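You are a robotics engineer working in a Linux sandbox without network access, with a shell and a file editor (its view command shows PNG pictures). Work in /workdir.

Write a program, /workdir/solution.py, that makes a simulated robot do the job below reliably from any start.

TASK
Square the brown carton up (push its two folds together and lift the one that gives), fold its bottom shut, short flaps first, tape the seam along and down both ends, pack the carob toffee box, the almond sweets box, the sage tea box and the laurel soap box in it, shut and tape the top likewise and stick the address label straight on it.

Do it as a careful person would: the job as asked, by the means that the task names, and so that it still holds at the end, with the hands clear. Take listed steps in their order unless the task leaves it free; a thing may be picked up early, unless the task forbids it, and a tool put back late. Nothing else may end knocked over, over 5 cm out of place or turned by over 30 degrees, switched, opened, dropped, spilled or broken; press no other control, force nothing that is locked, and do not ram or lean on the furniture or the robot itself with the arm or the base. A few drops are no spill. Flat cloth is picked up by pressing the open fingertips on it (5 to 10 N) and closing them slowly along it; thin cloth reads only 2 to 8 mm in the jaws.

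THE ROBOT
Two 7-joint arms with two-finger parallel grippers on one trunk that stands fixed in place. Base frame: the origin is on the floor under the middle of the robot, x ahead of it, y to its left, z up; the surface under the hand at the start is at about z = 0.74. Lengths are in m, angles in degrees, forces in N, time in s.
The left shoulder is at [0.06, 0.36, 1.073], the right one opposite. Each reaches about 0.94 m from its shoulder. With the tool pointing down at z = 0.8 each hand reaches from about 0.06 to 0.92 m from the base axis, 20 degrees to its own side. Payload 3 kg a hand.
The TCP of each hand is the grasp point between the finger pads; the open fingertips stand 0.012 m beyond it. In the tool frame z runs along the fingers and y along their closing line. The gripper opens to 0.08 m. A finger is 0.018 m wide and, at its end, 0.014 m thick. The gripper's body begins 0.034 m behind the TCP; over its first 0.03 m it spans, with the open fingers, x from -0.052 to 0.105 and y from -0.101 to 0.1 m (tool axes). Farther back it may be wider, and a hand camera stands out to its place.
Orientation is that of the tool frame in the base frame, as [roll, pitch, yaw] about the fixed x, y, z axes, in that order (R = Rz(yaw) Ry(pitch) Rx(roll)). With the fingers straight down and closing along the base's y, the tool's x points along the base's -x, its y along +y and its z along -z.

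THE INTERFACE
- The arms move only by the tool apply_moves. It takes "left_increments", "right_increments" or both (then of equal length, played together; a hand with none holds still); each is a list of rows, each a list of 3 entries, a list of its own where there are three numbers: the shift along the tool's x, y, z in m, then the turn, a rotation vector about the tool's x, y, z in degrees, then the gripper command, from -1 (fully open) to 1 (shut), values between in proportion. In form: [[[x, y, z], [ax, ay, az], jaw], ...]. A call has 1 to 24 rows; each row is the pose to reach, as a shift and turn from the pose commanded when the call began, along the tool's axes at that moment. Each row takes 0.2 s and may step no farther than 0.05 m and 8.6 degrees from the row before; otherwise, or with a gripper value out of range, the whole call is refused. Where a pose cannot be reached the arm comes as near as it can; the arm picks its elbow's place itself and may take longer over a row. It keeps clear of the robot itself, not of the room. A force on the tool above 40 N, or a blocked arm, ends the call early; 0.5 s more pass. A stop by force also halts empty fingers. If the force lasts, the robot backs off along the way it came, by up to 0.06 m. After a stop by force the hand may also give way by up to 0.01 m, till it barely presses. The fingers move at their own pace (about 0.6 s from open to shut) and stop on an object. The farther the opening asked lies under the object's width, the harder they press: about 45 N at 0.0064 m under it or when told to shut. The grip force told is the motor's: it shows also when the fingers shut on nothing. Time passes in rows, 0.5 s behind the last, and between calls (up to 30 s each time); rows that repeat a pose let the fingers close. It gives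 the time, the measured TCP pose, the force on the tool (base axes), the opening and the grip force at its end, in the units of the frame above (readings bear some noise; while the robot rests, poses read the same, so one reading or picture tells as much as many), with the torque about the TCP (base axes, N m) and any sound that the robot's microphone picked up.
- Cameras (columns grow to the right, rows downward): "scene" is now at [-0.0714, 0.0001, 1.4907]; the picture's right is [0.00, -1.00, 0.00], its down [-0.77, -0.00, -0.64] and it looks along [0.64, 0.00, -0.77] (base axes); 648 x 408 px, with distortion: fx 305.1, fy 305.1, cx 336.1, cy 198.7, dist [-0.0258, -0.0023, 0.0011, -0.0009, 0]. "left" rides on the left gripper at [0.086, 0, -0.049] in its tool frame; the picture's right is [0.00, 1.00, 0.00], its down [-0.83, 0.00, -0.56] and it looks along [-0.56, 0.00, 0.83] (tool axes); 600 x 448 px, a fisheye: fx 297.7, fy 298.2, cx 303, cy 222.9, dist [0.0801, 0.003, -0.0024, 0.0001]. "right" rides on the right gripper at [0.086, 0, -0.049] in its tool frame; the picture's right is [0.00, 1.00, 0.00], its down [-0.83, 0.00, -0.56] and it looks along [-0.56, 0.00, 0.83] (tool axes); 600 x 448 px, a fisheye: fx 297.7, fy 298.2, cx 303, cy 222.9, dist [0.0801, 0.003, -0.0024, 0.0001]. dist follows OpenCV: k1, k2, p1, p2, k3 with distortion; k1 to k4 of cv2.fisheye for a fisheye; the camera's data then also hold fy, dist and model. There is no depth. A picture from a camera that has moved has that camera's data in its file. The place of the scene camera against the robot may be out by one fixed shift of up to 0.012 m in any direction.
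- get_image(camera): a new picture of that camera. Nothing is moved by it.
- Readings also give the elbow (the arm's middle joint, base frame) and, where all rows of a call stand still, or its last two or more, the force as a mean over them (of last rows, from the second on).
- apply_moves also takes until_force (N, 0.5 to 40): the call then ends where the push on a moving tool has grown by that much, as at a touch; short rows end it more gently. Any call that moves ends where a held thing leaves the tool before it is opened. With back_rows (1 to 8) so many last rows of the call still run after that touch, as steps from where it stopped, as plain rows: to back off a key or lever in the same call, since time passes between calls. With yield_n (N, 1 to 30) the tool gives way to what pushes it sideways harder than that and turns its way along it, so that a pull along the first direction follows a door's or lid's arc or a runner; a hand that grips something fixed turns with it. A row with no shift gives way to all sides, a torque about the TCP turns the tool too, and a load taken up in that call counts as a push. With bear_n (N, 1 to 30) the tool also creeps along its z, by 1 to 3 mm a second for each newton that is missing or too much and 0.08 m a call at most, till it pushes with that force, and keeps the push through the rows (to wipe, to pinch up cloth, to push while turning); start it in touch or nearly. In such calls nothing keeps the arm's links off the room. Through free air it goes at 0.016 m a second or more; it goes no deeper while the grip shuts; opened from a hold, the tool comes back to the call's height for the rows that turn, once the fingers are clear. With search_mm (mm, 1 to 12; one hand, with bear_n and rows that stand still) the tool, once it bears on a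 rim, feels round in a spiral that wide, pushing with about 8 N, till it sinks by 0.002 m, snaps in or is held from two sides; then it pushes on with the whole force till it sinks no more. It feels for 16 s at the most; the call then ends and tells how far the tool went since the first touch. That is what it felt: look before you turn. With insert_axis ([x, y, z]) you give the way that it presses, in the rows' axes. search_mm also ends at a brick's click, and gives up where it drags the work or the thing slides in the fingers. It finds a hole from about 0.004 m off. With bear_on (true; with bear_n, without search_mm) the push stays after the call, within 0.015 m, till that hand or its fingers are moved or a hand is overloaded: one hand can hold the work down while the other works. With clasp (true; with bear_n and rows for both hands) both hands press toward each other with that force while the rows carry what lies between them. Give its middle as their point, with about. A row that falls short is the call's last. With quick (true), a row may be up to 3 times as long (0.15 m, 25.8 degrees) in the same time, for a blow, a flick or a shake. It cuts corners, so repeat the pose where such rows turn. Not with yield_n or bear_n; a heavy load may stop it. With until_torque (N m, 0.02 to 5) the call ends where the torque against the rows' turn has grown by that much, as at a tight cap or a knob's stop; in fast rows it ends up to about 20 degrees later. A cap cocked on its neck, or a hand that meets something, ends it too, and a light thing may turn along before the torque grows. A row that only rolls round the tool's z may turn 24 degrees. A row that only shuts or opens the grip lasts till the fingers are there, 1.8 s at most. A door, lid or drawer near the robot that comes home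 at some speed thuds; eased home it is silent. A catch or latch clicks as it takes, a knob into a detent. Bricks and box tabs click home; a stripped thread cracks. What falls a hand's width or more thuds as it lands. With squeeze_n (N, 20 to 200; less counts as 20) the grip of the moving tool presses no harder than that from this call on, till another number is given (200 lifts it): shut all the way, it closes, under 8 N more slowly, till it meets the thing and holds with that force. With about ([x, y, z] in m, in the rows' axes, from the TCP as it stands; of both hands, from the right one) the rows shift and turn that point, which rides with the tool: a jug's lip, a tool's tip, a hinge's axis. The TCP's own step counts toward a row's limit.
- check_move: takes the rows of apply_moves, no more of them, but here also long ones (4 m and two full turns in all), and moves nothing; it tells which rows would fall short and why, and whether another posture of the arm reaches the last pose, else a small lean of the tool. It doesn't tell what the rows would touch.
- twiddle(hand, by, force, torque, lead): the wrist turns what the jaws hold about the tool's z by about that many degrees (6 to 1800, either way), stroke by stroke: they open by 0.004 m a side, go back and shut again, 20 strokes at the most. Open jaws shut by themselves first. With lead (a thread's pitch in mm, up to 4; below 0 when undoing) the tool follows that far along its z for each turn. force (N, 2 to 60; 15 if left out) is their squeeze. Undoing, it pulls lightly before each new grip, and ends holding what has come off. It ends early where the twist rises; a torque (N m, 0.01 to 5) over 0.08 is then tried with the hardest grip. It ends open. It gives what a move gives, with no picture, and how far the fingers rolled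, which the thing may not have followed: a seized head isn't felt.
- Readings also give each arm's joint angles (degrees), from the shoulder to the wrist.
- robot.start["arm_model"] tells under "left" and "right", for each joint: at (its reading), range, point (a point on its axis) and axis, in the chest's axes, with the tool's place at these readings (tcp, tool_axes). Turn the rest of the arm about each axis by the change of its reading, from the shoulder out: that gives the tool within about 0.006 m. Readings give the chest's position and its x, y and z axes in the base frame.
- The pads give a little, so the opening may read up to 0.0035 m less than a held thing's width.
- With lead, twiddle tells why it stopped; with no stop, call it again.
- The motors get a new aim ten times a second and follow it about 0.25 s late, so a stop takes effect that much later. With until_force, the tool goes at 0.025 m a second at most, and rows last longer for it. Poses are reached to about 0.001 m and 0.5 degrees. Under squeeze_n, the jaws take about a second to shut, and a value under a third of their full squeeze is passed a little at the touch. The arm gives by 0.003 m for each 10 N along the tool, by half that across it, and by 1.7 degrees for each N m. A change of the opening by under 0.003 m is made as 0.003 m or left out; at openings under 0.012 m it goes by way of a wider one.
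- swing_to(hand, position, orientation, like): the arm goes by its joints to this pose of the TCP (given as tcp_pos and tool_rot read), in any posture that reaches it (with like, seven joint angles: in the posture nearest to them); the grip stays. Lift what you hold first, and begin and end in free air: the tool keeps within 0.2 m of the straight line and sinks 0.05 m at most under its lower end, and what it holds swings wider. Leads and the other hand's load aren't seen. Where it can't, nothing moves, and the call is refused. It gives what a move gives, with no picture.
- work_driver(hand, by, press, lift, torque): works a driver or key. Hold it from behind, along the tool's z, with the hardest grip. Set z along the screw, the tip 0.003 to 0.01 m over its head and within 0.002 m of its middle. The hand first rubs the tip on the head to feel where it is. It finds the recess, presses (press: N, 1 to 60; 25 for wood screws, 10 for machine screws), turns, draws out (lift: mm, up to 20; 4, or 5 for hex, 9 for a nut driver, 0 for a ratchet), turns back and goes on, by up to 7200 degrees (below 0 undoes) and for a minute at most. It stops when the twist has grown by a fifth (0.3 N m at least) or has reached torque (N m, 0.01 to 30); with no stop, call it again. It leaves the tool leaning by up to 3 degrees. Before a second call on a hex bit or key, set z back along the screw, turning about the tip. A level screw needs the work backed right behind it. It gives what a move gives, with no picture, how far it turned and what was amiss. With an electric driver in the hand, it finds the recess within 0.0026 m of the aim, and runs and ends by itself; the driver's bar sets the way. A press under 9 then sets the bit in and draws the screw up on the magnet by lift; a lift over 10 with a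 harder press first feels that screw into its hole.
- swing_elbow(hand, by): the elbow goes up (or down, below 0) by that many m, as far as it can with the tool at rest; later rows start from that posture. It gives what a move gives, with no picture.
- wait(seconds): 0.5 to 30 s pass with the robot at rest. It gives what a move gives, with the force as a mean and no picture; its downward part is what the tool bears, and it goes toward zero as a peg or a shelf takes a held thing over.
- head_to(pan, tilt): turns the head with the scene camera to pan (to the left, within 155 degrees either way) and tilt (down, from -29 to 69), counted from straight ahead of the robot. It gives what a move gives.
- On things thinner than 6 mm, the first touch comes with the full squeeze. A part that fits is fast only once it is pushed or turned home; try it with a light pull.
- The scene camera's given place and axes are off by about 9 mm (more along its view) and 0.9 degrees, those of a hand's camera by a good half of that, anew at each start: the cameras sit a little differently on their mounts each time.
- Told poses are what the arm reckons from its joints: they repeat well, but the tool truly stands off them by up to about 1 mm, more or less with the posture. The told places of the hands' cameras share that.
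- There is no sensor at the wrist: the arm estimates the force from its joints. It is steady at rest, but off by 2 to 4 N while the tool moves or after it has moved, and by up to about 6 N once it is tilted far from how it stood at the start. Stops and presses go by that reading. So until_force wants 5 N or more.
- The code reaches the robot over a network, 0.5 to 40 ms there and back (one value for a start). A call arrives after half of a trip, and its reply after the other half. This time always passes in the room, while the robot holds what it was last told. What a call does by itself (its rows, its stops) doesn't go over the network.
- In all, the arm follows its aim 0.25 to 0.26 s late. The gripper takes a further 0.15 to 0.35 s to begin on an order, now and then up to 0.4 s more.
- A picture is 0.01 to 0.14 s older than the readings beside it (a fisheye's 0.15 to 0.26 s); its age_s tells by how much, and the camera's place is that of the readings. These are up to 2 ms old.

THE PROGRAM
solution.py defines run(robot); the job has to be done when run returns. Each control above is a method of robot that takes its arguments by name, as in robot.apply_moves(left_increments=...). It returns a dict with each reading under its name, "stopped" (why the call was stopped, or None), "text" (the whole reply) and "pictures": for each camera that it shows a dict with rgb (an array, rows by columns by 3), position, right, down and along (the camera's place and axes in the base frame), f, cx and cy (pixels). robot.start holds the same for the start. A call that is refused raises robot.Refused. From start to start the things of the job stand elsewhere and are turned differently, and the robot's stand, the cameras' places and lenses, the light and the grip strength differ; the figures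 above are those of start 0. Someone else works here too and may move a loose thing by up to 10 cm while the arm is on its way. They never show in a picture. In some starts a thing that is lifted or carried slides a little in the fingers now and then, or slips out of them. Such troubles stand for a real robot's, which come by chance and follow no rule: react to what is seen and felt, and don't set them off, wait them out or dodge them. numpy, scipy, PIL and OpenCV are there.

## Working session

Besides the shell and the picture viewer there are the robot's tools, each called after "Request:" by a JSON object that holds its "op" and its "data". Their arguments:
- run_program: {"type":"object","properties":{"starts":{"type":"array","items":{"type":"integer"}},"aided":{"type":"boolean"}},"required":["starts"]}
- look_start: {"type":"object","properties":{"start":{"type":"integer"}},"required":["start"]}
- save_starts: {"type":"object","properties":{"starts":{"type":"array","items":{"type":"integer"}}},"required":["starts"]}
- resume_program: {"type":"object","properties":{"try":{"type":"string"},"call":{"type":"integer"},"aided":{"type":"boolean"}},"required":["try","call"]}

Start 0 reads:
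t: 0.0
left_tcp_pos: [0.6641, 0.1664, 1.0454]
left_tool_rot: [180.0, 0.0, -179.9]
left_force: [0.0, 0.0, 0.0]
left_torque: [0.0, 0.0, 0.0]
left_gripper_width: 0.0799
left_gripper_force: 0.1
left_joint angles: [12.6, 16.2, 5.7, 101.0, -1.8, 62.9, 19.0]
left_elbow: [0.2209, 0.3159, 1.3538]
right_tcp_pos: [0.5821, -0.3808, 1.0212]
right_tool_rot: [-180.0, 0.0, 179.9]
right_force: [0.0, 0.0, 0.0]
right_torque: [0.0, 0.0, 0.0]
right_gripper_width: 0.0799
right_gripper_force: 0.1
right_joint angles: [-2.2, -1.1, -0.1, 127.6, 0.0, 53.5, -2.2]
right_elbow: [0.1373, -0.3631, 1.39]
chest position: [-0.0001, 0.0001, 1.0731]
chest axes: [[1.0, 0.0004, 0.0], [-0.0004, 1.0, 0.0], [0.0, 0.0, 1.0]]
head pan, tilt: [0.1, 50.2]
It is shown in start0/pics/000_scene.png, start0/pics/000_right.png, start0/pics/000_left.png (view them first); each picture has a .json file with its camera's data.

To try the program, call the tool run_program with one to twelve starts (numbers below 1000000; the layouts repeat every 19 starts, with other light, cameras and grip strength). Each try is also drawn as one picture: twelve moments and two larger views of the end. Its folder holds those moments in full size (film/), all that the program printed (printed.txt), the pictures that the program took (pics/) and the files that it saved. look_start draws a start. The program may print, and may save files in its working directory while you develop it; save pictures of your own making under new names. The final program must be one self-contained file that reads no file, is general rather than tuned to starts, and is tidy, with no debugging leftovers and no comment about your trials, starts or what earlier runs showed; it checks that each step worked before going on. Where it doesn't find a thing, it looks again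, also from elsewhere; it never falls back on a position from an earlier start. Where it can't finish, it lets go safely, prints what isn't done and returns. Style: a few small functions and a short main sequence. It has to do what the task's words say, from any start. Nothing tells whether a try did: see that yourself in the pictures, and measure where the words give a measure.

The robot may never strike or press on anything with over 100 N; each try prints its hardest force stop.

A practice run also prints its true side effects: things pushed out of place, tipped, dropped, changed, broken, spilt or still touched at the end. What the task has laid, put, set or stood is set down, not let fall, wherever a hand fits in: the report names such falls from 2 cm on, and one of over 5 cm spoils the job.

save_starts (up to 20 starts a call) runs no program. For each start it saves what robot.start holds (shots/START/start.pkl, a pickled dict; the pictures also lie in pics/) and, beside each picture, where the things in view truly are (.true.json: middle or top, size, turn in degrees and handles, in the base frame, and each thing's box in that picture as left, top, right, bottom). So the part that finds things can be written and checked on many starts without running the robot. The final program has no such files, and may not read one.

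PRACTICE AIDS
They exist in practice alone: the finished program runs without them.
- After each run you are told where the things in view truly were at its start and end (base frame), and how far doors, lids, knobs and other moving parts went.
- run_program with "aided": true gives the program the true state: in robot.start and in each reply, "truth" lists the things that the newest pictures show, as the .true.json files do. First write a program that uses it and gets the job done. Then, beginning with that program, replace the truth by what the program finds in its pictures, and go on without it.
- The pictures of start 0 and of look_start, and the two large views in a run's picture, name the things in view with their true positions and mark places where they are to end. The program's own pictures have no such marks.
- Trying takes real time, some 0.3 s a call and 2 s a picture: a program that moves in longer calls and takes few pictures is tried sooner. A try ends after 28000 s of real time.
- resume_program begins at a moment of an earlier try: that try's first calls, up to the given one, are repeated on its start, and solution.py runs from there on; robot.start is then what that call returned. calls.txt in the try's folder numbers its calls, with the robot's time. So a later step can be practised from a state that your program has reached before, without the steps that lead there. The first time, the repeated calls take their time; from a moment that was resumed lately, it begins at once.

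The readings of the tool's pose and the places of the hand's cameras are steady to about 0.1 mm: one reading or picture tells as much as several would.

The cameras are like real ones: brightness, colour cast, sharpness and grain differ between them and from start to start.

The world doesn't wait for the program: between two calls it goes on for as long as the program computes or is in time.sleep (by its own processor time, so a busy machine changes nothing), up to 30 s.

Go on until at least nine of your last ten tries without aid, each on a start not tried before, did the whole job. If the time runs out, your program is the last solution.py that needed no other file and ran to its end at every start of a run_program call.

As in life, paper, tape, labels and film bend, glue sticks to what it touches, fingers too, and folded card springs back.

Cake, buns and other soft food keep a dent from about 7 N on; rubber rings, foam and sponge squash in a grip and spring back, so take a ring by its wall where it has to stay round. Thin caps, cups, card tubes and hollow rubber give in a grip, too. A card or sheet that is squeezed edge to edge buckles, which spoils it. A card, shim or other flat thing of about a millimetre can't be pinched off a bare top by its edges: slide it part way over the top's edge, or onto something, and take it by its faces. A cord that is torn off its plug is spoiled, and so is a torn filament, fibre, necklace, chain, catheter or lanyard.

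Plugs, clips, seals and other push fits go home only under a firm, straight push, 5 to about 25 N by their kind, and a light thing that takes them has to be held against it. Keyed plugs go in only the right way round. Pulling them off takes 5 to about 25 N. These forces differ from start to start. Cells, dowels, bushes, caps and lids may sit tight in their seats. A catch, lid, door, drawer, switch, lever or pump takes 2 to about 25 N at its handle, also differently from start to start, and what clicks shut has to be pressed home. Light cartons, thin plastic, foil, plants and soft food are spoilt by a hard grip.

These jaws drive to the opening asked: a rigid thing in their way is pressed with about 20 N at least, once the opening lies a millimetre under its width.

```bash
cd /workdir; ls -laR . | head -60; nproc; free -g; python3 -V; cat start0/pics/*.json
```

```text
.:
total 16
drwxr-xr-x  4 agent agent 4096 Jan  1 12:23 .
drwxr-xr-x 22 root  root  4096 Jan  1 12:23 ..
drwxr-xr-x  2 agent agent 4096 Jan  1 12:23 pics
drwxr-xr-x  3 agent agent 4096 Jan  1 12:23 start0

./pics:
total 8
drwxr-xr-x 2 agent agent 4096 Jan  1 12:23 .
drwxr-xr-x 4 agent agent 4096 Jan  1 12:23 ..

./start0:
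total 12
drwxr-xr-x 3 agent agent 4096 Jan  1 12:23 .
drwxr-xr-x 4 agent agent 4096 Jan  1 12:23 ..
drwxr-xr-x 2 agent agent 4096 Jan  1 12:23 pics

./start0/pics:
total 1084
drwxr-xr-x 2 agent agent   4096 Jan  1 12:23 .
drwxr-xr-x 3 agent agent   4096 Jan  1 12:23 ..
-rw-r--r-- 1 agent agent    267 Jan  1  1970 000_left.json
-rw-r--r-- 1 agent agent 426104 Jan  1  1970 000_left.png
-rw-r--r-- 1 agent agent    272 Jan  1  1970 000_right.json
-rw-r--r-- 1 agent agent 314974 Jan  1  1970 000_right.png
-rw-r--r-- 1 agent agent    275 Jan  1  1970 000_scene.json
-rw-r--r-- 1 agent agent 344048 Jan  1  1970 000_scene.png
2
               total        used        free      shared  buff/cache   available
Mem:               3           0           3           0           0           3
Swap:              0           0           0
Python 3.13.15
{"position": [0.5777, 0.1663, 1.0937], "right": [-0.002, 1.0, 0.0001], "down": [0.8266, 0.0016, 0.5628], "along": [0.5628, 0.0012, -0.8266], "f": 297.7, "cx": 303.0, "cy": 222.9, "fy": 298.2, "dist": [0.0801, 0.003, -0.0024, 0.0001], "model": "fisheye", "age_s": 0.2}{"position": [0.4964, -0.3791, 1.0708], "right": [0.0008, 1.0, 0.0003], "down": [0.8269, -0.0009, 0.5624], "along": [0.5624, -0.0002, -0.8269], "f": 297.7, "cx": 303.0, "cy": 222.9, "fy": 298.2, "dist": [0.0801, 0.003, -0.0024, 0.0001], "model": "fisheye", "age_s": 0.226}{"position": [-0.0714, 0.0001, 1.4907], "right": [0.0016, -1.0, 0.0], "down": [-0.7686, -0.0012, -0.6397], "along": [0.6397, 0.001, -0.7686], "f": 305.1, "cx": 336.1, "cy": 198.7, "fy": 305.1, "dist": [-0.0258, -0.0023, 0.0011, -0.0009, 0], "model": "radial", "age_s": 0.024}
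```

View /workdir/start0/pics/000_scene.png

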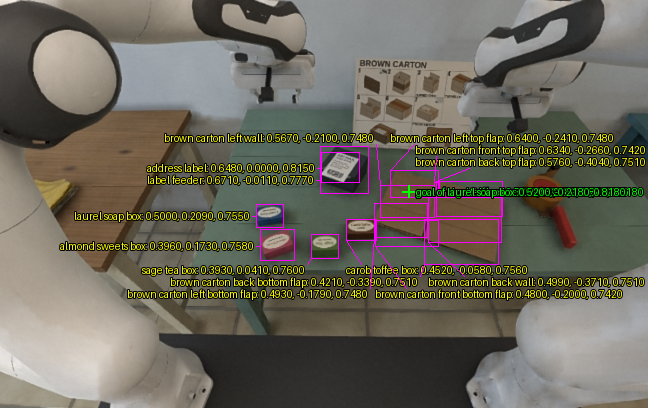

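View /workdir/start0/pics/000_right.png

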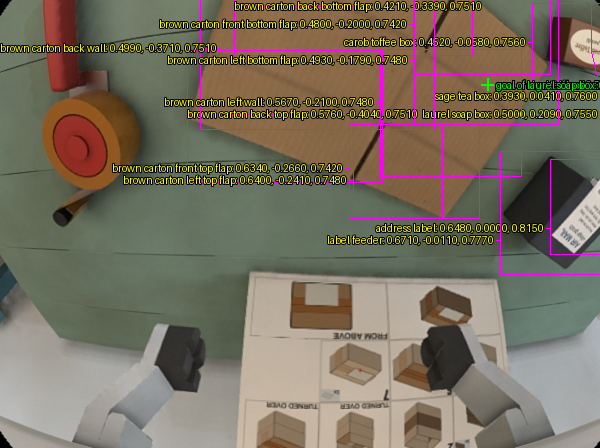

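View /workdir/start0/pics/000_left.png

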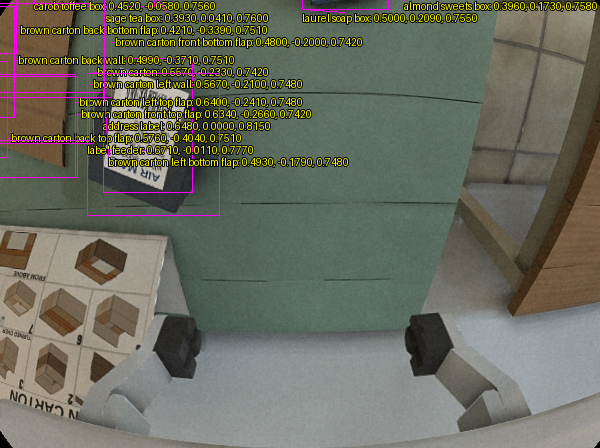

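Request:
{"op": "save_starts", "data": {"starts": [0,1,2,3,4,5,6,7,8,9,10,11,12,13,14,15,16,17,18]}}

```text
shots/0: start.pkl, pics/000_scene.true.json, pics/000_right.true.json, pics/000_left.true.json
shots/1: start.pkl, pics/000_scene.true.json, pics/000_right.true.json, pics/000_left.true.json
shots/2: start.pkl, pics/000_scene.true.json, pics/000_right.true.json, pics/000_left.true.json
shots/3: start.pkl, pics/000_scene.true.json, pics/000_right.true.json, pics/000_left.true.json
shots/4: start.pkl, pics/000_scene.true.json, pics/000_right.true.json, pics/000_left.true.json
shots/5: start.pkl, pics/000_scene.true.json, pics/000_right.true.json, pics/000_left.true.json
shots/6: start.pkl, pics/000_scene.true.json, pics/000_right.true.json, pics/000_left.true.json
shots/7: start.pkl, pics/000_scene.true.json, pics/000_right.true.json, pics/000_left.true.json
shots/8: start.pkl, pics/000_scene.true.json, pics/000_right.true.json, pics/000_left.true.json
shots/9: start.pkl, pics/000_scene.true.json, pics/000_right.true.json, pics/000_left.true.json
shots/10: start.pkl, pics/000_scene.true.json, pics/000_right.true.json, pics/000_left.true.json
shots/11: start.pkl, pics/000_scene.true.json, pics/000_right.true.json, pics/000_left.true.json
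shots/12: start.pkl, pics/000_scene.true.json, pics/000_right.true.json, pics/000_left.true.json
shots/13: start.pkl, pics/000_scene.true.json, pics/000_right.true.json, pics/000_left.true.json
shots/14: start.pkl, pics/000_scene.true.json, pics/000_right.true.json, pics/000_left.true.json
shots/15: start.pkl, pics/000_scene.true.json, pics/000_right.true.json, pics/000_left.true.json
shots/16: start.pkl, pics/000_scene.true.json, pics/000_right.true.json, pics/000_left.true.json
shots/17: start.pkl, pics/000_scene.true.json, pics/000_right.true.json, pics/000_left.true.json
shots/18: start.pkl, pics/000_scene.true.json, pics/000_right.true.json, pics/000_left.true.json
```

```bash
cd /workdir; ls -R | head -60
```

```text
.:
pics
shots
start0

./pics:

./shots:
0
1
10
11
12
13
14
15
16
17
18
2
3
4
5
6
7
8
9

./shots/0:
pics
start.pkl

./shots/0/pics:
000_left.json
000_left.png
000_left.true.json
000_right.json
000_right.png
000_right.true.json
000_scene.json
000_scene.png
000_scene.true.json

./shots/1:
pics
start.pkl

./shots/1/pics:
000_left.json
000_left.png
000_left.true.json
000_right.json
000_right.png
000_right.true.json
000_scene.json
000_scene.png
000_scene.true.json

./shots/10:
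pics
```

```bash
cd /workdir; python3 -c "
import json,pickle
for c in ['scene','right','left']:
    d=json.load(open(f'shots/0/pics/000_{c}.true.json'))
    print(c)
    for e in (d if isinstance(d,list) else d.items()): print('  ',e)
s=pickle.load(open('shots/0/start.pkl','rb'))
for k,v in s.items():
    if k=='pictures':
        for c,p in v.items(): print(c,{kk:(vv if kk!='rgb' else vv.shape) for kk,vv in p.items()})
    else: print(k,':',v)
"
```

```text
scene
   ('time_s', 0.0)
   ('things', [{'name': 'brown carton', 'centre': [0.557, -0.233, 0.742], 'size': [0.2, 0.091, 0.004], 'yaw': -113.0, 'tilt': 0, 'foot_top_z': [0.74, 0.743]}, {'name': 'carob toffee box', 'centre': [0.452, -0.058, 0.756], 'size': [0.08, 0.05, 0.032], 'yaw': -88.0, 'tilt': 0, 'foot_top_z': [0.74, 0.772], 'box': [346, 219, 376, 240]}, {'name': 'brown carton inside', 'top': [0.52, -0.218, 0.818], 'size': [0.188, 0.138], 'yaw': -113.0}, {'name': 'almond sweets box', 'centre': [0.396, 0.173, 0.758], 'size': [0.08, 0.052, 0.036], 'yaw': 113.0, 'tilt': 0, 'foot_top_z': [0.74, 0.776], 'box': [260, 229, 294, 260]}, {'name': 'sage tea box', 'centre': [0.393, 0.041, 0.76], 'size': [0.07, 0.048, 0.04], 'yaw': 93.0, 'tilt': 0, 'foot_top_z': [0.74, 0.78], 'box': [311, 234, 338, 258]}, {'name': 'laurel soap box', 'centre': [0.5, 0.209, 0.755], 'size': [0.075, 0.05, 0.03], 'yaw': 101.0, 'tilt': 0, 'foot_top_z': [0.74, 0.77], 'box': [256, 204, 283, 227]}, {'name': 'address label', 'centre': [0.648, 0.0, 0.815], 'size': [0.076, 0.114, 0.0], 'yaw': -116.0, 'tilt': 0, 'foot_top_z': [0.814, 0.816], 'box': [321, 152, 359, 182]}, {'name': 'brown carton back top flap', 'centre': [0.576, -0.404, 0.751], 'handles': [[0.603, -0.415, 0.751]], 'moves': 'turns', 'axis': [0.39, 0.92, 0.0], 'pivot': [0.541, -0.389, 0.751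], 'now': 0.0, 'shut_open': [90.0, 0.0], 'box': [436, 181, 502, 216]}, {'name': 'brown carton back wall', 'centre': [0.499, -0.371, 0.751], 'moves': 'turns', 'axis': [-0.92, 0.39, 0.0], 'pivot': [0.46, -0.463, 0.749], 'now': 178.0, 'shut_open': [90.0, 0.0], 'box': [428, 197, 501, 242]}, {'name': 'brown carton front top flap', 'centre': [0.634, -0.266, 0.742], 'handles': [[0.662, -0.277, 0.742]], 'moves': 'turns', 'axis': [-0.39, -0.92, 0.0], 'pivot': [0.599, -0.251, 0.742], 'now': 0.0, 'shut_open': [90.0, 0.0], 'box': [434, 182, 439, 197]}, {'name': 'brown carton left top flap', 'centre': [0.64, -0.241, 0.748], 'handles': [[0.668, -0.252, 0.748]], 'moves': 'turns', 'axis': [0.39, 0.92, -0.03], 'pivot': [0.605, -0.226, 0.748], 'now': 0.0, 'shut_open': [90.0, 0.0], 'box': [390, 170, 438, 197]}, {'name': 'brown carton back bottom flap', 'centre': [0.421, -0.339, 0.751], 'handles': [[0.381, -0.357, 0.751]], 'moves': 'turns', 'axis': [-0.39, -0.92, 0.0], 'pivot': [0.457, -0.353, 0.751], 'now': 0.0, 'shut_open': [90.0, 0.0], 'box': [424, 219, 498, 264]}, {'name': 'label feeder', 'centre': [0.671, -0.011, 0.777], 'size': [0.12, 0.118, 0.075], 'yaw': -116.0, 'tilt': 0, 'foot_top_z': [0.74, 0.815], 'box': [320, 146, 368, 193]}, {'name': 'brown carton left wall', 'centre': [0.567, -0.21, 0.748], 'moves': 'turns', 'axis': [-0.92, 0.39, 0.0], 'pivot': [0.537, -0.279, 0.749], 'now': 2.0, 'shut_open': [90.0, 0.0], 'box': [380, 185, 434, 217]}, {'name': 'brown carton front bottom flap', 'centre': [0.48, -0.2, 0.742], 'handles': [[0.465, -0.159, 0.742]], 'moves': 'turns', 'axis': [0.39, 0.92, 0.0], 'pivot': [0.515, -0.215, 0.742], 'now': 0.0, 'shut_open': [90.0, 0.0], 'box': [375, 220, 438, 246]}, {'name': 'brown carton left bottom flap', 'centre': [0.493, -0.179, 0.748], 'handles': [[0.456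, -0.189, 0.749]], 'moves': 'turns', 'axis': [-0.39, -0.92, 0.03], 'pivot': [0.528, -0.194, 0.748], 'now': 0.0, 'shut_open': [90.0, 0.0], 'box': [374, 203, 427, 237]}])
right
   ('time_s', 0.0)
   ('things', [{'name': 'brown carton', 'centre': [0.557, -0.233, 0.742], 'size': [0.2, 0.091, 0.004], 'yaw': -113.0, 'tilt': 0, 'foot_top_z': [0.74, 0.743]}, {'name': 'carob toffee box', 'centre': [0.452, -0.058, 0.756], 'size': [0.08, 0.05, 0.032], 'yaw': -88.0, 'tilt': 0, 'foot_top_z': [0.74, 0.772], 'box': [532, 3, 629, 85]}, {'name': 'brown carton inside', 'top': [0.52, -0.218, 0.818], 'size': [0.188, 0.138], 'yaw': -113.0}, {'name': 'almond sweets box', 'centre': [0.396, 0.173, 0.758], 'size': [0.08, 0.052, 0.036], 'yaw': 113.0, 'tilt': 0, 'foot_top_z': [0.74, 0.776]}, {'name': 'sage tea box', 'centre': [0.393, 0.041, 0.76], 'size': [0.07, 0.048, 0.04], 'yaw': 93.0, 'tilt': 0, 'foot_top_z': [0.74, 0.78], 'box': [591, -25, 651, 51]}, {'name': 'laurel soap box', 'centre': [0.5, 0.209, 0.755], 'size': [0.075, 0.05, 0.03], 'yaw': 101.0, 'tilt': 0, 'foot_top_z': [0.74, 0.77], 'box': [644, 94, 670, 139]}, {'name': 'address label', 'centre': [0.648, 0.0, 0.815], 'size': [0.076, 0.114, 0.0], 'yaw': -116.0, 'tilt': 0, 'foot_top_z': [0.814, 0.816], 'box': [550, 159, 626, 254]}, {'name': 'brown carton back top flap', 'centre': [0.576, -0.404, 0.751], 'handles': [[0.603, -0.415, 0.751]], 'moves': 'turns', 'axis': [0.39, 0.92, 0.0], 'pivot': [0.541, -0.389, 0.751], 'now': 0.0, 'shut_open': [90.0, 0.0], 'box': [187, 50, 382, 182]}, {'name': 'brown carton back wall', 'centre': [0.499, -0.371, 0.751], 'moves': 'turns', 'axis': [-0.92, 0.39, 0.0], 'pivot': [0.46, -0.463, 0.749], 'now': 178.0, 'shut_open': [90.0, 0.0], 'box': [200, -37, 434, 129]}, {'name': 'brown carton front top flap', 'centre':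 [0.634, -0.266, 0.742], 'handles': [[0.662, -0.277, 0.742]], 'moves': 'turns', 'axis': [-0.39, -0.92, 0.0], 'pivot': [0.599, -0.251, 0.742], 'now': 0.0, 'shut_open': [90.0, 0.0], 'box': [349, 124, 442, 218]}, {'name': 'brown carton left top flap', 'centre': [0.64, -0.241, 0.748], 'handles': [[0.668, -0.252, 0.748]], 'moves': 'turns', 'axis': [0.39, 0.92, -0.03], 'pivot': [0.605, -0.226, 0.748], 'now': 0.0, 'shut_open': [90.0, 0.0], 'box': [353, 121, 479, 218]}, {'name': 'brown carton back bottom flap', 'centre': [0.421, -0.339, 0.751], 'handles': [[0.381, -0.357, 0.751]], 'moves': 'turns', 'axis': [-0.39, -0.92, 0.0], 'pivot': [0.457, -0.353, 0.751], 'now': 0.0, 'shut_open': [90.0, 0.0], 'box': [234, -109, 472, 55]}, {'name': 'label feeder', 'centre': [0.671, -0.011, 0.777], 'size': [0.12, 0.118, 0.075], 'yaw': -116.0, 'tilt': 0, 'foot_top_z': [0.74, 0.815], 'box': [500, 151, 617, 274]}, {'name': 'brown carton left wall', 'centre': [0.567, -0.21, 0.748], 'moves': 'turns', 'axis': [-0.92, 0.39, 0.0], 'pivot': [0.537, -0.279, 0.749], 'now': 2.0, 'shut_open': [90.0, 0.0], 'box': [380, 49, 521, 176]}, {'name': 'brown carton front bottom flap', 'centre': [0.48, -0.2, 0.742], 'handles': [[0.465, -0.159, 0.742]], 'moves': 'turns', 'axis': [0.39, 0.92, 0.0], 'pivot': [0.515, -0.215, 0.742], 'now': 0.0, 'shut_open': [90.0, 0.0], 'box': [413, -21, 550, 74]}, {'name': 'brown carton left bottom flap', 'centre': [0.493, -0.179, 0.748], 'handles': [[0.456, -0.189, 0.749]], 'moves': 'turns', 'axis': [-0.39, -0.92, 0.03], 'pivot': [0.528, -0.194, 0.748], 'now': 0.0, 'shut_open': [90.0, 0.0], 'box': [414, -18, 558, 124]}])
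left
   ('time_s', 0.0)
   ('things', [{'name': 'brown carton', 'centre': [0.557, -0.233, 0.742], 'size': [0.2, 0.091, 0.004], 'yaw': -113.0, 'tilt': 0, 'foot_top_z': [0.74, 0.743], 'box': [-35, -3, 93, 143]}, {'name': 'carob toffee box', 'centre': [0.452, -0.058, 0.756], 'size': [0.08, 0.05, 0.032], 'yaw': -88.0, 'tilt': 0, 'foot_top_z': [0.74, 0.772], 'box': [34, -86, 154, 6]}, {'name': 'brown carton inside', 'top': [0.52, -0.218, 0.818], 'size': [0.188, 0.138], 'yaw': -113.0}, {'name': 'almond sweets box', 'centre': [0.396, 0.173, 0.758], 'size': [0.08, 0.052, 0.036], 'yaw': 113.0, 'tilt': 0, 'foot_top_z': [0.74, 0.776], 'box': [248, -149, 364, -79]}, {'name': 'sage tea box', 'centre': [0.393, 0.041, 0.76], 'size': [0.07, 0.048, 0.04], 'yaw': 93.0, 'tilt': 0, 'foot_top_z': [0.74, 0.78], 'box': [106, -146, 228, -67]}, {'name': 'laurel soap box', 'centre': [0.5, 0.209, 0.755], 'size': [0.075, 0.05, 0.03], 'yaw': 101.0, 'tilt': 0, 'foot_top_z': [0.74, 0.77], 'box': [302, -61, 388, 9]}, {'name': 'address label', 'centre': [0.648, 0.0, 0.815], 'size': [0.076, 0.114, 0.0], 'yaw': -116.0, 'tilt': 0, 'foot_top_z': [0.814, 0.816], 'box': [103, 58, 192, 192]}, {'name': 'brown carton back top flap', 'centre': [0.576, -0.404, 0.751], 'handles': [[0.603, -0.415, 0.751]], 'moves': 'turns', 'axis': [0.39, 0.92, 0.0], 'pivot': [0.541, -0.389, 0.751], 'now': 0.0, 'shut_open': [90.0, 0.0], 'box': [-66, 61, 7, 157]}, {'name': 'brown carton back wall', 'centre': [0.499, -0.371, 0.751], 'moves': 'turns', 'axis': [-0.92, 0.39, 0.0], 'pivot': [0.46, -0.463, 0.749], 'now': 178.0, 'shut_open': [90.0, 0.0], 'box': [-60, 6, 14, 117]}, {'name': 'brown carton front top flap', 'centre': [0.634, -0.266, 0.742], 'handles': [[0.662, -0.277, 0.742]], 'moves': 'turns', 'axis': [-0.39, -0.92, 0.0], 'pivot':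 [0.599, -0.251, 0.742], 'now': 0.0, 'shut_open': [90.0, 0.0], 'box': [-22, 76, 77, 177]}, {'name': 'brown carton left top flap', 'centre': [0.64, -0.241, 0.748], 'handles': [[0.668, -0.252, 0.748]], 'moves': 'turns', 'axis': [0.39, 0.92, -0.03], 'pivot': [0.605, -0.226, 0.748], 'now': 0.0, 'shut_open': [90.0, 0.0], 'box': [-21, 74, 75, 177]}, {'name': 'brown carton back bottom flap', 'centre': [0.421, -0.339, 0.751], 'handles': [[0.381, -0.357, 0.751]], 'moves': 'turns', 'axis': [-0.39, -0.92, 0.0], 'pivot': [0.457, -0.353, 0.751], 'now': 0.0, 'shut_open': [90.0, 0.0], 'box': [-46, -39, 16, 53]}, {'name': 'label feeder', 'centre': [0.671, -0.011, 0.777], 'size': [0.12, 0.118, 0.075], 'yaw': -116.0, 'tilt': 0, 'foot_top_z': [0.74, 0.815], 'box': [87, 73, 219, 215]}, {'name': 'brown carton left wall', 'centre': [0.567, -0.21, 0.748], 'moves': 'turns', 'axis': [-0.92, 0.39, 0.0], 'pivot': [0.537, -0.279, 0.749], 'now': 2.0, 'shut_open': [90.0, 0.0], 'box': [-33, 3, 89, 140]}, {'name': 'brown carton front bottom flap', 'centre': [0.48, -0.2, 0.742], 'handles': [[0.465, -0.159, 0.742]], 'moves': 'turns', 'axis': [0.39, 0.92, 0.0], 'pivot': [0.515, -0.215, 0.742], 'now': 0.0, 'shut_open': [90.0, 0.0], 'box': [-56, -76, 111, 97]}, {'name': 'brown carton left bottom flap', 'centre': [0.493, -0.179, 0.748], 'handles': [[0.456, -0.189, 0.749]], 'moves': 'turns', 'axis': [-0.39, -0.92, 0.03], 'pivot': [0.528, -0.194, 0.748], 'now': 0.0, 'shut_open': [90.0, 0.0], 'box': [-40, -61, 104, 92]}])
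stopped : None
text : t: 0.0
left_tcp_pos: [0.6641, 0.1664, 1.0454]
left_tool_rot: [180.0, 0.0, -179.9]
left_force: [0.0, 0.0, 0.0]
left_torque: [0.0, 0.0, 0.0]
left_gripper_width: 0.0799
left_gripper_force: 0.1
left_joint angles: [12.6, 16.2, 5.7, 101.0, -1.8, 62.9, 19.0]
left_elbow: [0.2209, 0.3159, 1.3538]
right_tcp_pos: [0.5821, -0.3808, 1.0212]
right_tool_rot: [-180.0, 0.0, 179.9]
right_force: [0.0, 0.0, 0.0]
right_torque: [0.0, 0.0, 0.0]
right_gripper_width: 0.0799
right_gripper_force: 0.1
right_joint angles: [-2.2, -1.1, -0.1, 127.6, 0.0, 53.5, -2.2]
right_elbow: [0.1373, -0.3631, 1.39]
chest position: [-0.0001, 0.0001, 1.0731]
chest axes: [[1.0, 0.0004, 0.0], [-0.0004, 1.0, 0.0], [0.0, 0.0, 1.0]]
head pan, tilt: [0.1, 50.2]
t : 0.0
left_tcp_pos : [0.6641, 0.1664, 1.0454]
left_tool_rot : [180.0, 0.0, -179.9]
left_force : [0.0, 0.0, 0.0]
left_torque : [0.0, 0.0, 0.0]
left_gripper_width : 0.0799
left_gripper_force : 0.1
left_joint angles : [12.6, 16.2, 5.7, 101.0, -1.8, 62.9, 19.0]
left_elbow : [0.2209, 0.3159, 1.3538]
right_tcp_pos : [0.5821, -0.3808, 1.0212]
right_tool_rot : [-180.0, 0.0, 179.9]
right_force : [0.0, 0.0, 0.0]
right_torque : [0.0, 0.0, 0.0]
right_gripper_width : 0.0799
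right_gripper_force : 0.1
right_joint angles : [-2.2, -1.1, -0.1, 127.6, 0.0, 53.5, -2.2]
right_elbow : [0.1373, -0.3631, 1.39]
chest position : [-0.0001, 0.0001, 1.0731]
chest axes : [[1.0, 0.0004, 0.0], [-0.0004, 1.0, 0.0], [0.0, 0.0, 1.0]]
head pan, tilt : [0.1, 50.2]
scene {'position': array([-7.1400e-02,  1.0000e-04,  1.4907e+00]), 'right': array([ 0.0016, -1.    ,  0.    ]), 'down': array([-0.7686, -0.0012, -0.6397]), 'along': array([ 0.6397,  0.001 , -0.7686]), 'f': 305.1, 'cx': 336.1, 'cy': 198.7, 'fy': 305.1, 'dist': array([-0.0258, -0.0023,  0.0011, -0.0009,  0.    ]), 'model': 'radial', 'age_s': 0.024, 'rgb': (408, 648, 3)}
right {'position': array([ 0.4964, -0.3791,  1.0708]), 'right': array([8.e-04, 1.e+00, 3.e-04]), 'down': array([ 0.8269, -0.0009,  0.5624]), 'along': array([ 5.624e-01, -2.000e-04, -8.269e-01]), 'f': 297.7, 'cx': 303.0, 'cy': 222.9, 'fy': 298.2, 'dist': array([ 0.0801,  0.003 , -0.0024,  0.0001]), 'model': 'fisheye', 'age_s': 0.226, 'rgb': (448, 600, 3)}
left {'position': array([0.5777, 0.1663, 1.0937]), 'right': array([-2.e-03,  1.e+00,  1.e-04]), 'down': array([0.8266, 0.0016, 0.5628]), 'along': array([ 0.5628,  0.0012, -0.8266]), 'f': 297.7, 'cx': 303.0, 'cy': 222.9, 'fy': 298.2, 'dist': array([ 0.0801,  0.003 , -0.0024,  0.0001]), 'model': 'fisheye', 'age_s': 0.2, 'rgb': (448, 600, 3)}
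arm_model : {'left': {'at': [12.63, 16.17, 5.74, 100.99, -1.79, 62.88, 19.02], 'range': [[-164.0, 164.0], [-99.0, 99.0], [-164.0, 164.0], [6.0, 174.0], [-164.0, 164.0], [-33.0, 179.0], [-209.0, 119.0]], 'point': [[0.06, 0.36, 0.0], [0.06, 0.36, 0.0], [0.1459, 0.3408, 0.3035], [0.221, 0.3155, 0.2806], [0.5807, 0.1946, 0.1793], [0.5807, 0.1946, 0.1793], [0.664, 0.166, 0.0723]], 'axis': [[0.0, 0.0, -1.0], [0.2186, 0.9758, 0.0], [-0.2718, 0.0609, -0.9604], [0.3113, 0.9499, -0.0279], [-0.8421, 0.2893, 0.4552], [0.3249, 0.9457, 0.0], [-0.0008, 0.0003, 1.0]], 'slides': [False, False, False, False, False, False, False], 'tcp': [0.6641, 0.166, -0.0277], 'tool_axes': [[-1.0, -0.0011, -0.0008], [-0.0011, 1.0, -0.0003], [0.0008, -0.0003, -1.0]]}, 'right': {'at': [-2.23, -1.08, -0.08, 127.6, 0.01, 53.47, -2.22], 'range': [[-164.0, 164.0], [-99.0, 99.0], [-164.0, 164.0], [6.0, 174.0], [-164.0, 164.0], [-33.0, 179.0], [-209.0, 119.0]], 'point': [[0.06, -0.36, 0.0], [0.06, -0.36, 0.0], [0.054, -0.3598, 0.3159], [0.1365, -0.3631, 0.3175], [0.4939, -0.3775, 0.1553], [0.4939, -0.3775, 0.1553], [0.5818, -0.381, 0.0483]], 'axis': [[0.0, 0.0, 1.0], [0.039, 0.9992, 0.0], [-0.0188, 0.0007, 0.9998], [0.0403, 0.9992, 0.0], [0.803, -0.0324, -0.5952], [0.0403, 0.9992, 0.0001], [0.0001, 0.0001, -1.0]], 'slides': [False, False, False, False, False, False, False], 'tcp': [0.5818, -0.381, -0.0517], 'tool_axes': [[-1.0, 0.0015, -0.0001], [0.0015, 1.0, 0.0001], [0.0001, 0.0001, -1.0]]}}
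```

```bash
cd /workdir; mkdir -p tmp; python3 -c "
import cv2,numpy as np
ims=[cv2.imread(f'shots/{i}/pics/000_scene.png') for i in range(19)]
for k in range(0,19,6):
    g=ims[k:k+6]
    while len(g)<6: g.append(np.zeros_like(ims[0]))
    for j,im in enumerate(g): cv2.putText(im,str(k+j),(10,30),0,1,(0,0,255),2)
    cv2.imwrite(f'tmp/ov{k//6}.png',np.vstack([np.hstack(g[0:2]),np.hstack(g[2:4]),np.hstack(g[4:6])]))
"
```

```text
(no output)
```

View /workdir/tmp/ov0.png

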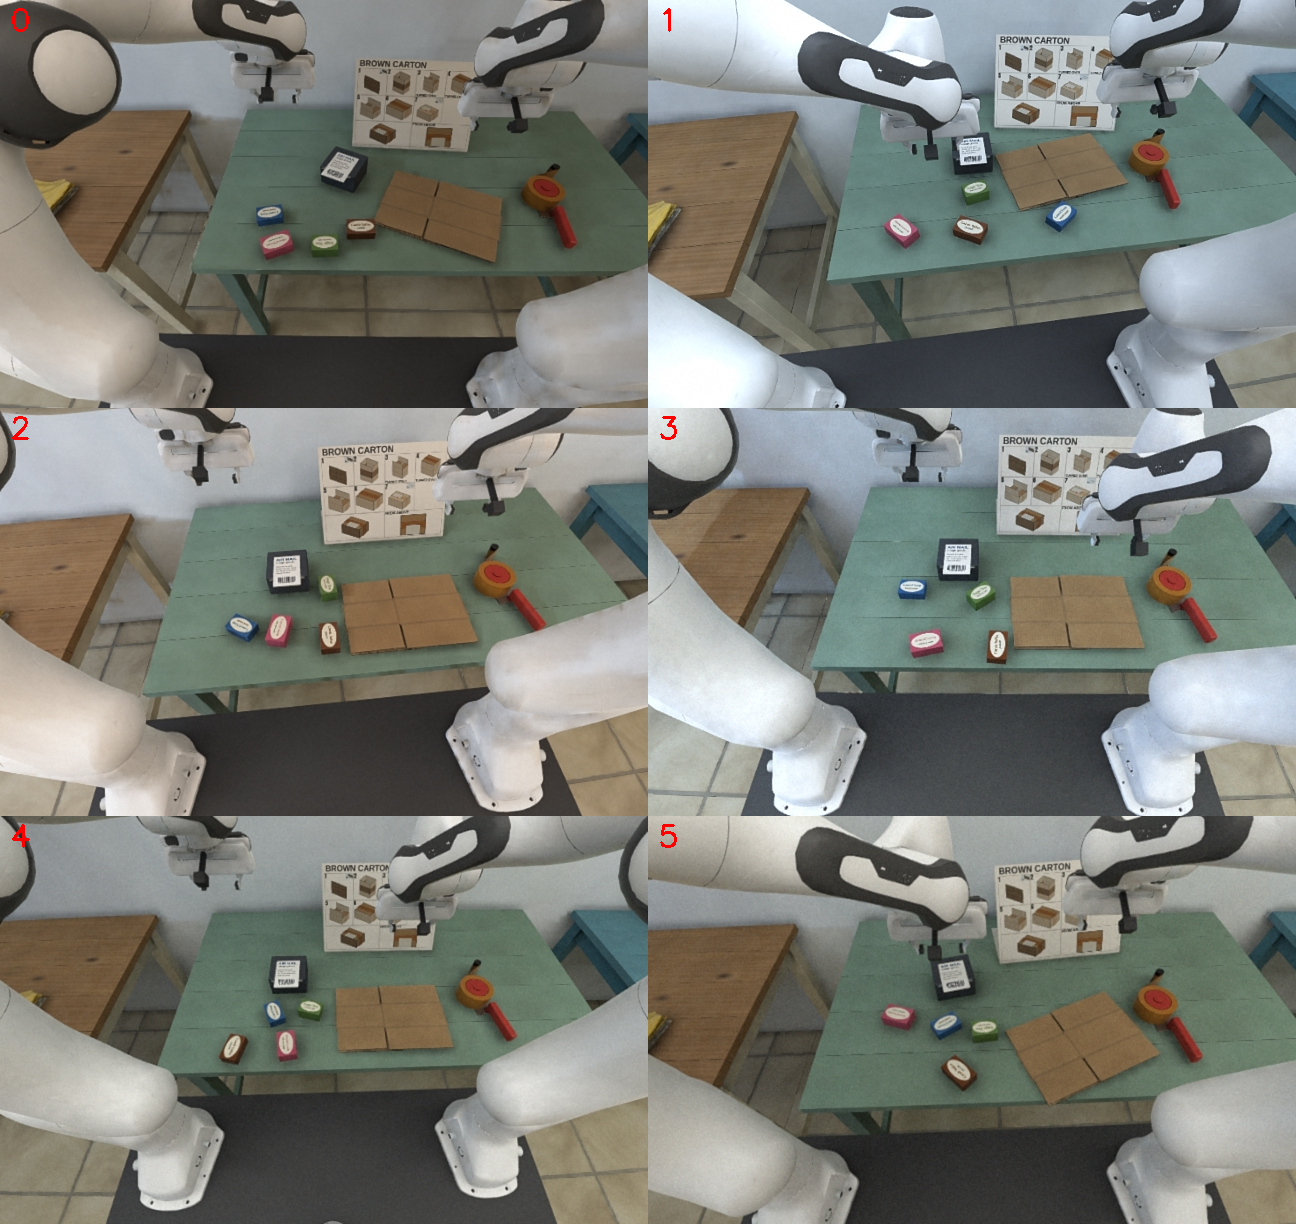

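```bash
cd /workdir; python3 -c "
import json,pickle
for i in range(19):
    T={}
    for c in ['scene','right','left']:
        for e in json.load(open(f'shots/{i}/pics/000_{c}.true.json'))['things']: T[e['name']]=e
    s=pickle.load(open(f'shots/{i}/start.pkl','rb'))
    f=lambda n:(T[n].get('centre',T[n].get('top')),T[n]['yaw'])
    print(i,'cart',f('brown carton'),T['brown carton']['size'],T['brown carton inside']['size'],'feed',f('label feeder'),'lab',f('address label'))
    print('    ',[ (n[:5],)+f(n) for n in T if n.endswith(' box')], [n for n in T if 'carton' not in n and 'box' not in n and 'label' not in n], s['chest position'])
"
```

```text
0 cart ([0.557, -0.233, 0.742], -113.0) [0.2, 0.091, 0.004] [0.188, 0.138] feed ([0.671, -0.011, 0.777], -116.0) lab ([0.648, 0.0, 0.815], -116.0)
     [('carob', [0.452, -0.058, 0.756], -88.0), ('almon', [0.396, 0.173, 0.758], 113.0), ('sage ', [0.393, 0.041, 0.76], 93.0), ('laure', [0.5, 0.209, 0.755], 101.0)] [] [-0.0001, 0.0001, 1.0731]
1 cart ([0.614, -0.239, 0.742], -81.0) [0.2, 0.091, 0.004] [0.188, 0.138] feed ([0.695, -0.048, 0.777], -91.0) lab ([0.669, -0.047, 0.815], -91.0)
     [('carob', [0.423, -0.016, 0.756], -120.0), ('almon', [0.442, 0.165, 0.758], -138.0), ('sage ', [0.55, -0.044, 0.76], -77.0), ('laure', [0.436, -0.267, 0.755], -50.0)] ['red tape gun'] [0.0, -0.0001, 1.073]
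2 cart ([0.405, -0.175, 0.742], -90.0) [0.2, 0.091, 0.004] [0.188, 0.138] feed ([0.561, 0.08, 0.777], -90.0) lab ([0.535, 0.08, 0.815], -90.0)
     [('carob', [0.333, -0.025, 0.756], -179.0), ('almon', [0.368, 0.108, 0.758], 166.0), ('sage ', [0.503, -0.034, 0.76], -175.0), ('laure', [0.39, 0.211, 0.755], 57.0)] ['red tape gun', 'leaflet'] [0.0001, -0.0, 1.073]
3 cart ([0.405, -0.175, 0.742], -90.0) [0.2, 0.091, 0.004] [0.188, 0.138] feed ([0.561, 0.08, 0.777], -90.0) lab ([0.535, 0.08, 0.815], -90.0)
     [('carob', [0.282, -0.033, 0.756], -5.0), ('almon', [0.29, 0.152, 0.758], -76.0), ('sage ', [0.442, 0.012, 0.76], -52.0), ('laure', [0.468, 0.212, 0.755], -92.0)] [] [-0.0, -0.0, 1.073]
4 cart ([0.405, -0.125, 0.742], -90.0) [0.2, 0.091, 0.004] [0.188, 0.138] feed ([0.561, 0.13, 0.777], -90.0) lab ([0.535, 0.13, 0.815], -90.0)
     [('carob', [0.296, 0.278, 0.756], 166.0), ('almon', [0.301, 0.123, 0.758], -172.0), ('sage ', [0.426, 0.055, 0.76], -107.0), ('laure', [0.419, 0.171, 0.755], 22.0)] ['leaflet'] [-0.0001, 0.0001, 1.073]
5 cart ([0.362, -0.209, 0.742], -68.0) [0.2, 0.091, 0.004] [0.188, 0.138] feed ([0.619, 0.074, 0.777], -79.0) lab ([0.593, 0.069, 0.815], -79.0)
     [('carob', [0.306, 0.054, 0.756], 44.0), ('almon', [0.49, 0.23, 0.758], 71.0), ('sage ', [0.429, -0.015, 0.76], 95.0), ('laure', [0.456, 0.093, 0.755], 122.0)] ['red tape gun'] [0.0, -0.0002, 1.0729]
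6 cart ([0.59, -0.213, 0.742], -79.0) [0.2, 0.091, 0.004] [0.188, 0.138] feed ([0.775, -0.027, 0.777], -81.0) lab ([0.75, -0.031, 0.815], -81.0)
     [('carob', [0.449, 0.021, 0.756], -71.0), ('almon', [0.53, 0.2, 0.758], -133.0), ('sage ', [0.613, -0.043, 0.76], 147.0), ('laure', [0.554, 0.068, 0.755], -16.0)] [] [0.0001, -0.0001, 1.073]
7 cart ([0.586, -0.197, 0.742], 177.0) [0.2, 0.091, 0.004] [0.188, 0.138] feed ([0.661, 0.08, 0.777], -90.0) lab ([0.635, 0.08, 0.815], -90.0)
     [('carob', [0.38, 0.117, 0.756], -91.0), ('almon', [0.371, 0.218, 0.758], -93.0), ('sage ', [0.556, 0.21, 0.76], 173.0), ('laure', [0.469, 0.004, 0.755], -49.0)] [] [0.0002, 0.0002, 1.073]Traceback (most recent call last):
  File "<string>", line 9, in <module>
    print(i,'cart',f('brown carton'),T['brown carton']['size'],T['brown carton inside']['size'],'feed',f('label feeder'),'lab',f('address label'))
                                                                                                       ~^^^^^^^^^^^^^^^^
  File "<string>", line 8, in <lambda>
    f=lambda n:(T[n].get('centre',T[n].get('top')),T[n]['yaw'])
                ~^^^
KeyError: 'label feeder'
```

```bash
cd /workdir; python3 -c "
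import cv2,numpy as np
ims=[cv2.imread(f'shots/{i}/pics/000_scene.png')[30:300,130:630] for i in range(6,19)]
ims=[cv2.resize(i,None,fx=0.9,fy=0.9,interpolation=cv2.INTER_AREA) for i in ims]
while len(ims)<15: ims.append(np.zeros_like(ims[0]))
for j,im in enumerate(ims): cv2.putText(im,str(6+j),(10,30),0,1,(0,0,255),2)
cv2.imwrite('tmp/a.jpg',np.vstack([np.hstack(ims[k:k+3]) for k in range(0,15,3)]))
"
```

```text
(no output)
```

View /workdir/tmp/a.jpg

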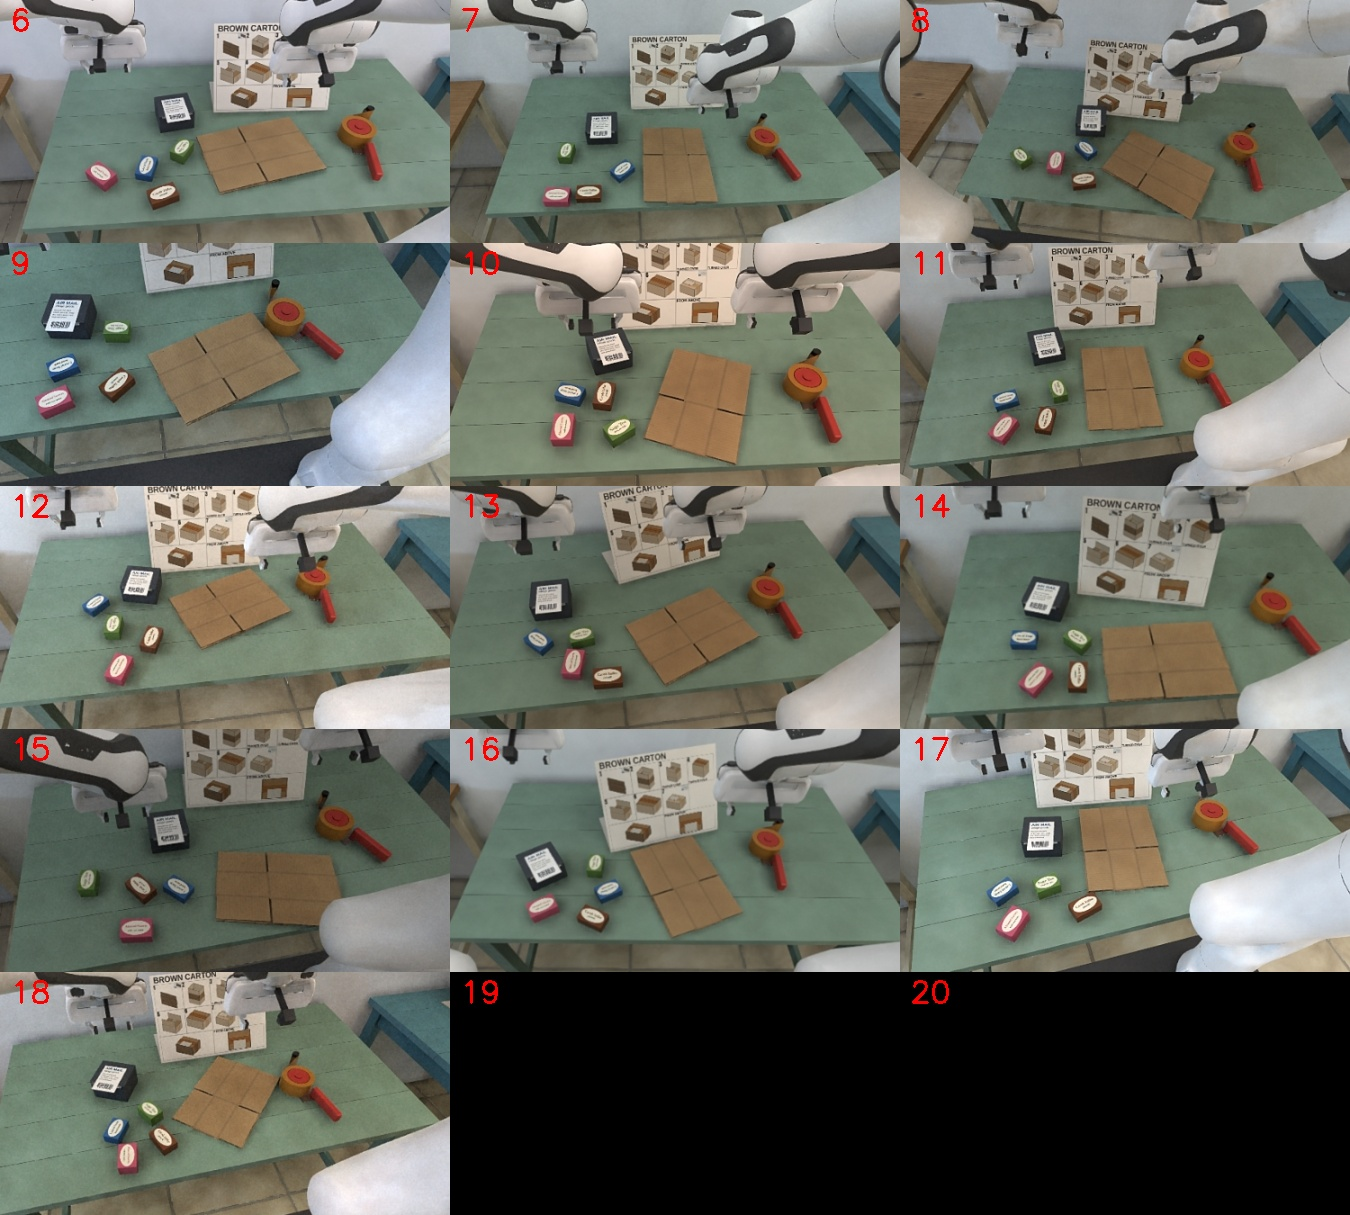

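```bash
cd /workdir; python3 -c "
import json,pickle
for i in range(19):
    T={}
    for c in ['scene','right','left']:
        for e in json.load(open(f'shots/{i}/pics/000_{c}.true.json'))['things']: T[e['name']]=e
    s=pickle.load(open(f'shots/{i}/start.pkl','rb'))
    f=lambda n:(T[n].get('centre',T[n].get('top'))[:2],T[n].get('yaw')) if n in T else None
    print(i,'cart',f('brown carton'),'feed',f('label feeder'),'gun',f('red tape gun'),'leaf',f('leaflet'), 'walls',[(n[13:],T[n]['now']) for n in T if 'wall' in n])
    if i in (1,2): print([T[n] for n in T if 'gun' in n or 'leaf' in n or 'tape' in n])
"
```

```text
0 cart ([0.557, -0.233], -113.0) feed ([0.671, -0.011], -116.0) gun None leaf None walls [('back wall', 178.0), ('left wall', 2.0)]
1 cart ([0.614, -0.239], -81.0) feed ([0.695, -0.048], -91.0) gun ([0.573, -0.595], -10.0) leaf None walls [('back wall', 178.0), ('left wall', 2.0)]
[{'name': 'red tape gun', 'centre': [0.573, -0.595, 0.769], 'size': [0.307, 0.125, 0.058], 'yaw': -10.0, 'tilt': 0, 'foot_top_z': [0.74, 0.798], 'handles': [[0.478, -0.596, 0.769]], 'box': [-68, 144, -10, 279]}]
2 cart ([0.405, -0.175], -90.0) feed ([0.561, 0.08], -90.0) gun ([0.444, -0.556], 10.0) leaf ([0.809, -0.25], -90.0) walls [('back wall', 178.0), ('left wall', 2.0)]
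[{'name': 'red tape gun', 'centre': [0.444, -0.556, 0.769], 'size': [0.307, 0.125, 0.058], 'yaw': 10.0, 'tilt': 0, 'foot_top_z': [0.74, 0.798], 'handles': [[0.355, -0.589, 0.769]]}, {'name': 'leaflet', 'centre': [0.809, -0.25, 0.873], 'size': [0.42, 0.193, 0.265], 'yaw': -90.0, 'tilt': 0, 'foot_top_z': [0.74, 1.005], 'box': [-69, 172, 176, 414]}]
3 cart ([0.405, -0.175], -90.0) feed ([0.561, 0.08], -90.0) gun None leaf None walls [('back wall', 178.0), ('left wall', 2.0)]
4 cart ([0.405, -0.125], -90.0) feed ([0.561, 0.13], -90.0) gun None leaf ([0.809, -0.2], -90.0) walls [('back wall', 178.0), ('left wall', 2.0)]
5 cart ([0.362, -0.209], -68.0) feed ([0.619, 0.074], -79.0) gun ([0.459, -0.529], 6.0) leaf None walls [('back wall', 178.0), ('left wall', 2.0)]
6 cart ([0.59, -0.213], -79.0) feed ([0.775, -0.027], -81.0) gun None leaf None walls [('back wall', 178.0), ('left wall', 2.0)]
7 cart ([0.586, -0.197], 177.0) feed ([0.661, 0.08], -90.0) gun None leaf None walls [('left wall', 2.0), ('back wall', 178.0), ('right wall', 2.0)]
8 cart ([0.485, -0.14], -119.0) feed None gun None leaf ([0.81, -0.104], -91.0) walls [('left wall', 2.0), ('back wall', 178.0)]
9 cart ([0.385, -0.112], -72.0) feed ([0.612, 0.226], -101.0) gun ([0.498, -0.414], 27.0) leaf ([0.817, -0.207], -88.0) walls [('back wall', 178.0), ('left wall', 2.0)]
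10 cart ([0.416, -0.182], -20.0) feed ([0.656, 0.055], -74.0) gun ([0.479, -0.515], -4.0) leaf None walls [('back wall', 178.0), ('left wall', 2.0)]
11 cart ([0.361, -0.209], -4.0) feed ([0.616, 0.024], -82.0) gun ([0.439, -0.521], 3.0) leaf ([0.829, -0.227], -92.0) walls [('back wall', 178.0)]
12 cart ([0.587, -0.189], -70.0) feed ([0.71, 0.032], -104.0) gun None leaf None walls [('back wall', 178.0), ('left wall', 2.0)]
13 cart ([0.445, -0.181], -68.0) feed ([0.625, 0.182], -89.0) gun None leaf None walls [('back wall', 178.0), ('left wall', 2.0)]
14 cart ([0.35, -0.18], -91.0) feed ([0.571, 0.083], -108.0) gun ([0.473, -0.645], 10.0) leaf ([0.674, -0.242], -102.0) walls [('back wall', 178.0), ('left wall', 2.0)]
15 cart ([0.39, -0.27], -105.0) feed ([0.612, -0.063], -90.0) gun ([0.525, -0.621], 22.0) leaf None walls [('back wall', 178.0), ('left wall', 2.0)]
16 cart ([0.419, -0.182], 21.0) feed ([0.515, 0.301], -57.0) gun ([0.6, -0.468], -8.0) leaf None walls [('left wall', 2.0), ('back wall', 178.0)]
17 cart ([0.445, -0.275], -10.0) feed ([0.583, -0.049], -103.0) gun ([0.512, -0.633], 11.0) leaf None walls [('left wall', 2.0), ('back wall', 178.0)]
18 cart ([0.532, -0.261], -42.0) feed ([0.718, 0.055], -116.0) gun None leaf None walls [('left wall', 2.0), ('back wall', 178.0)]
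```

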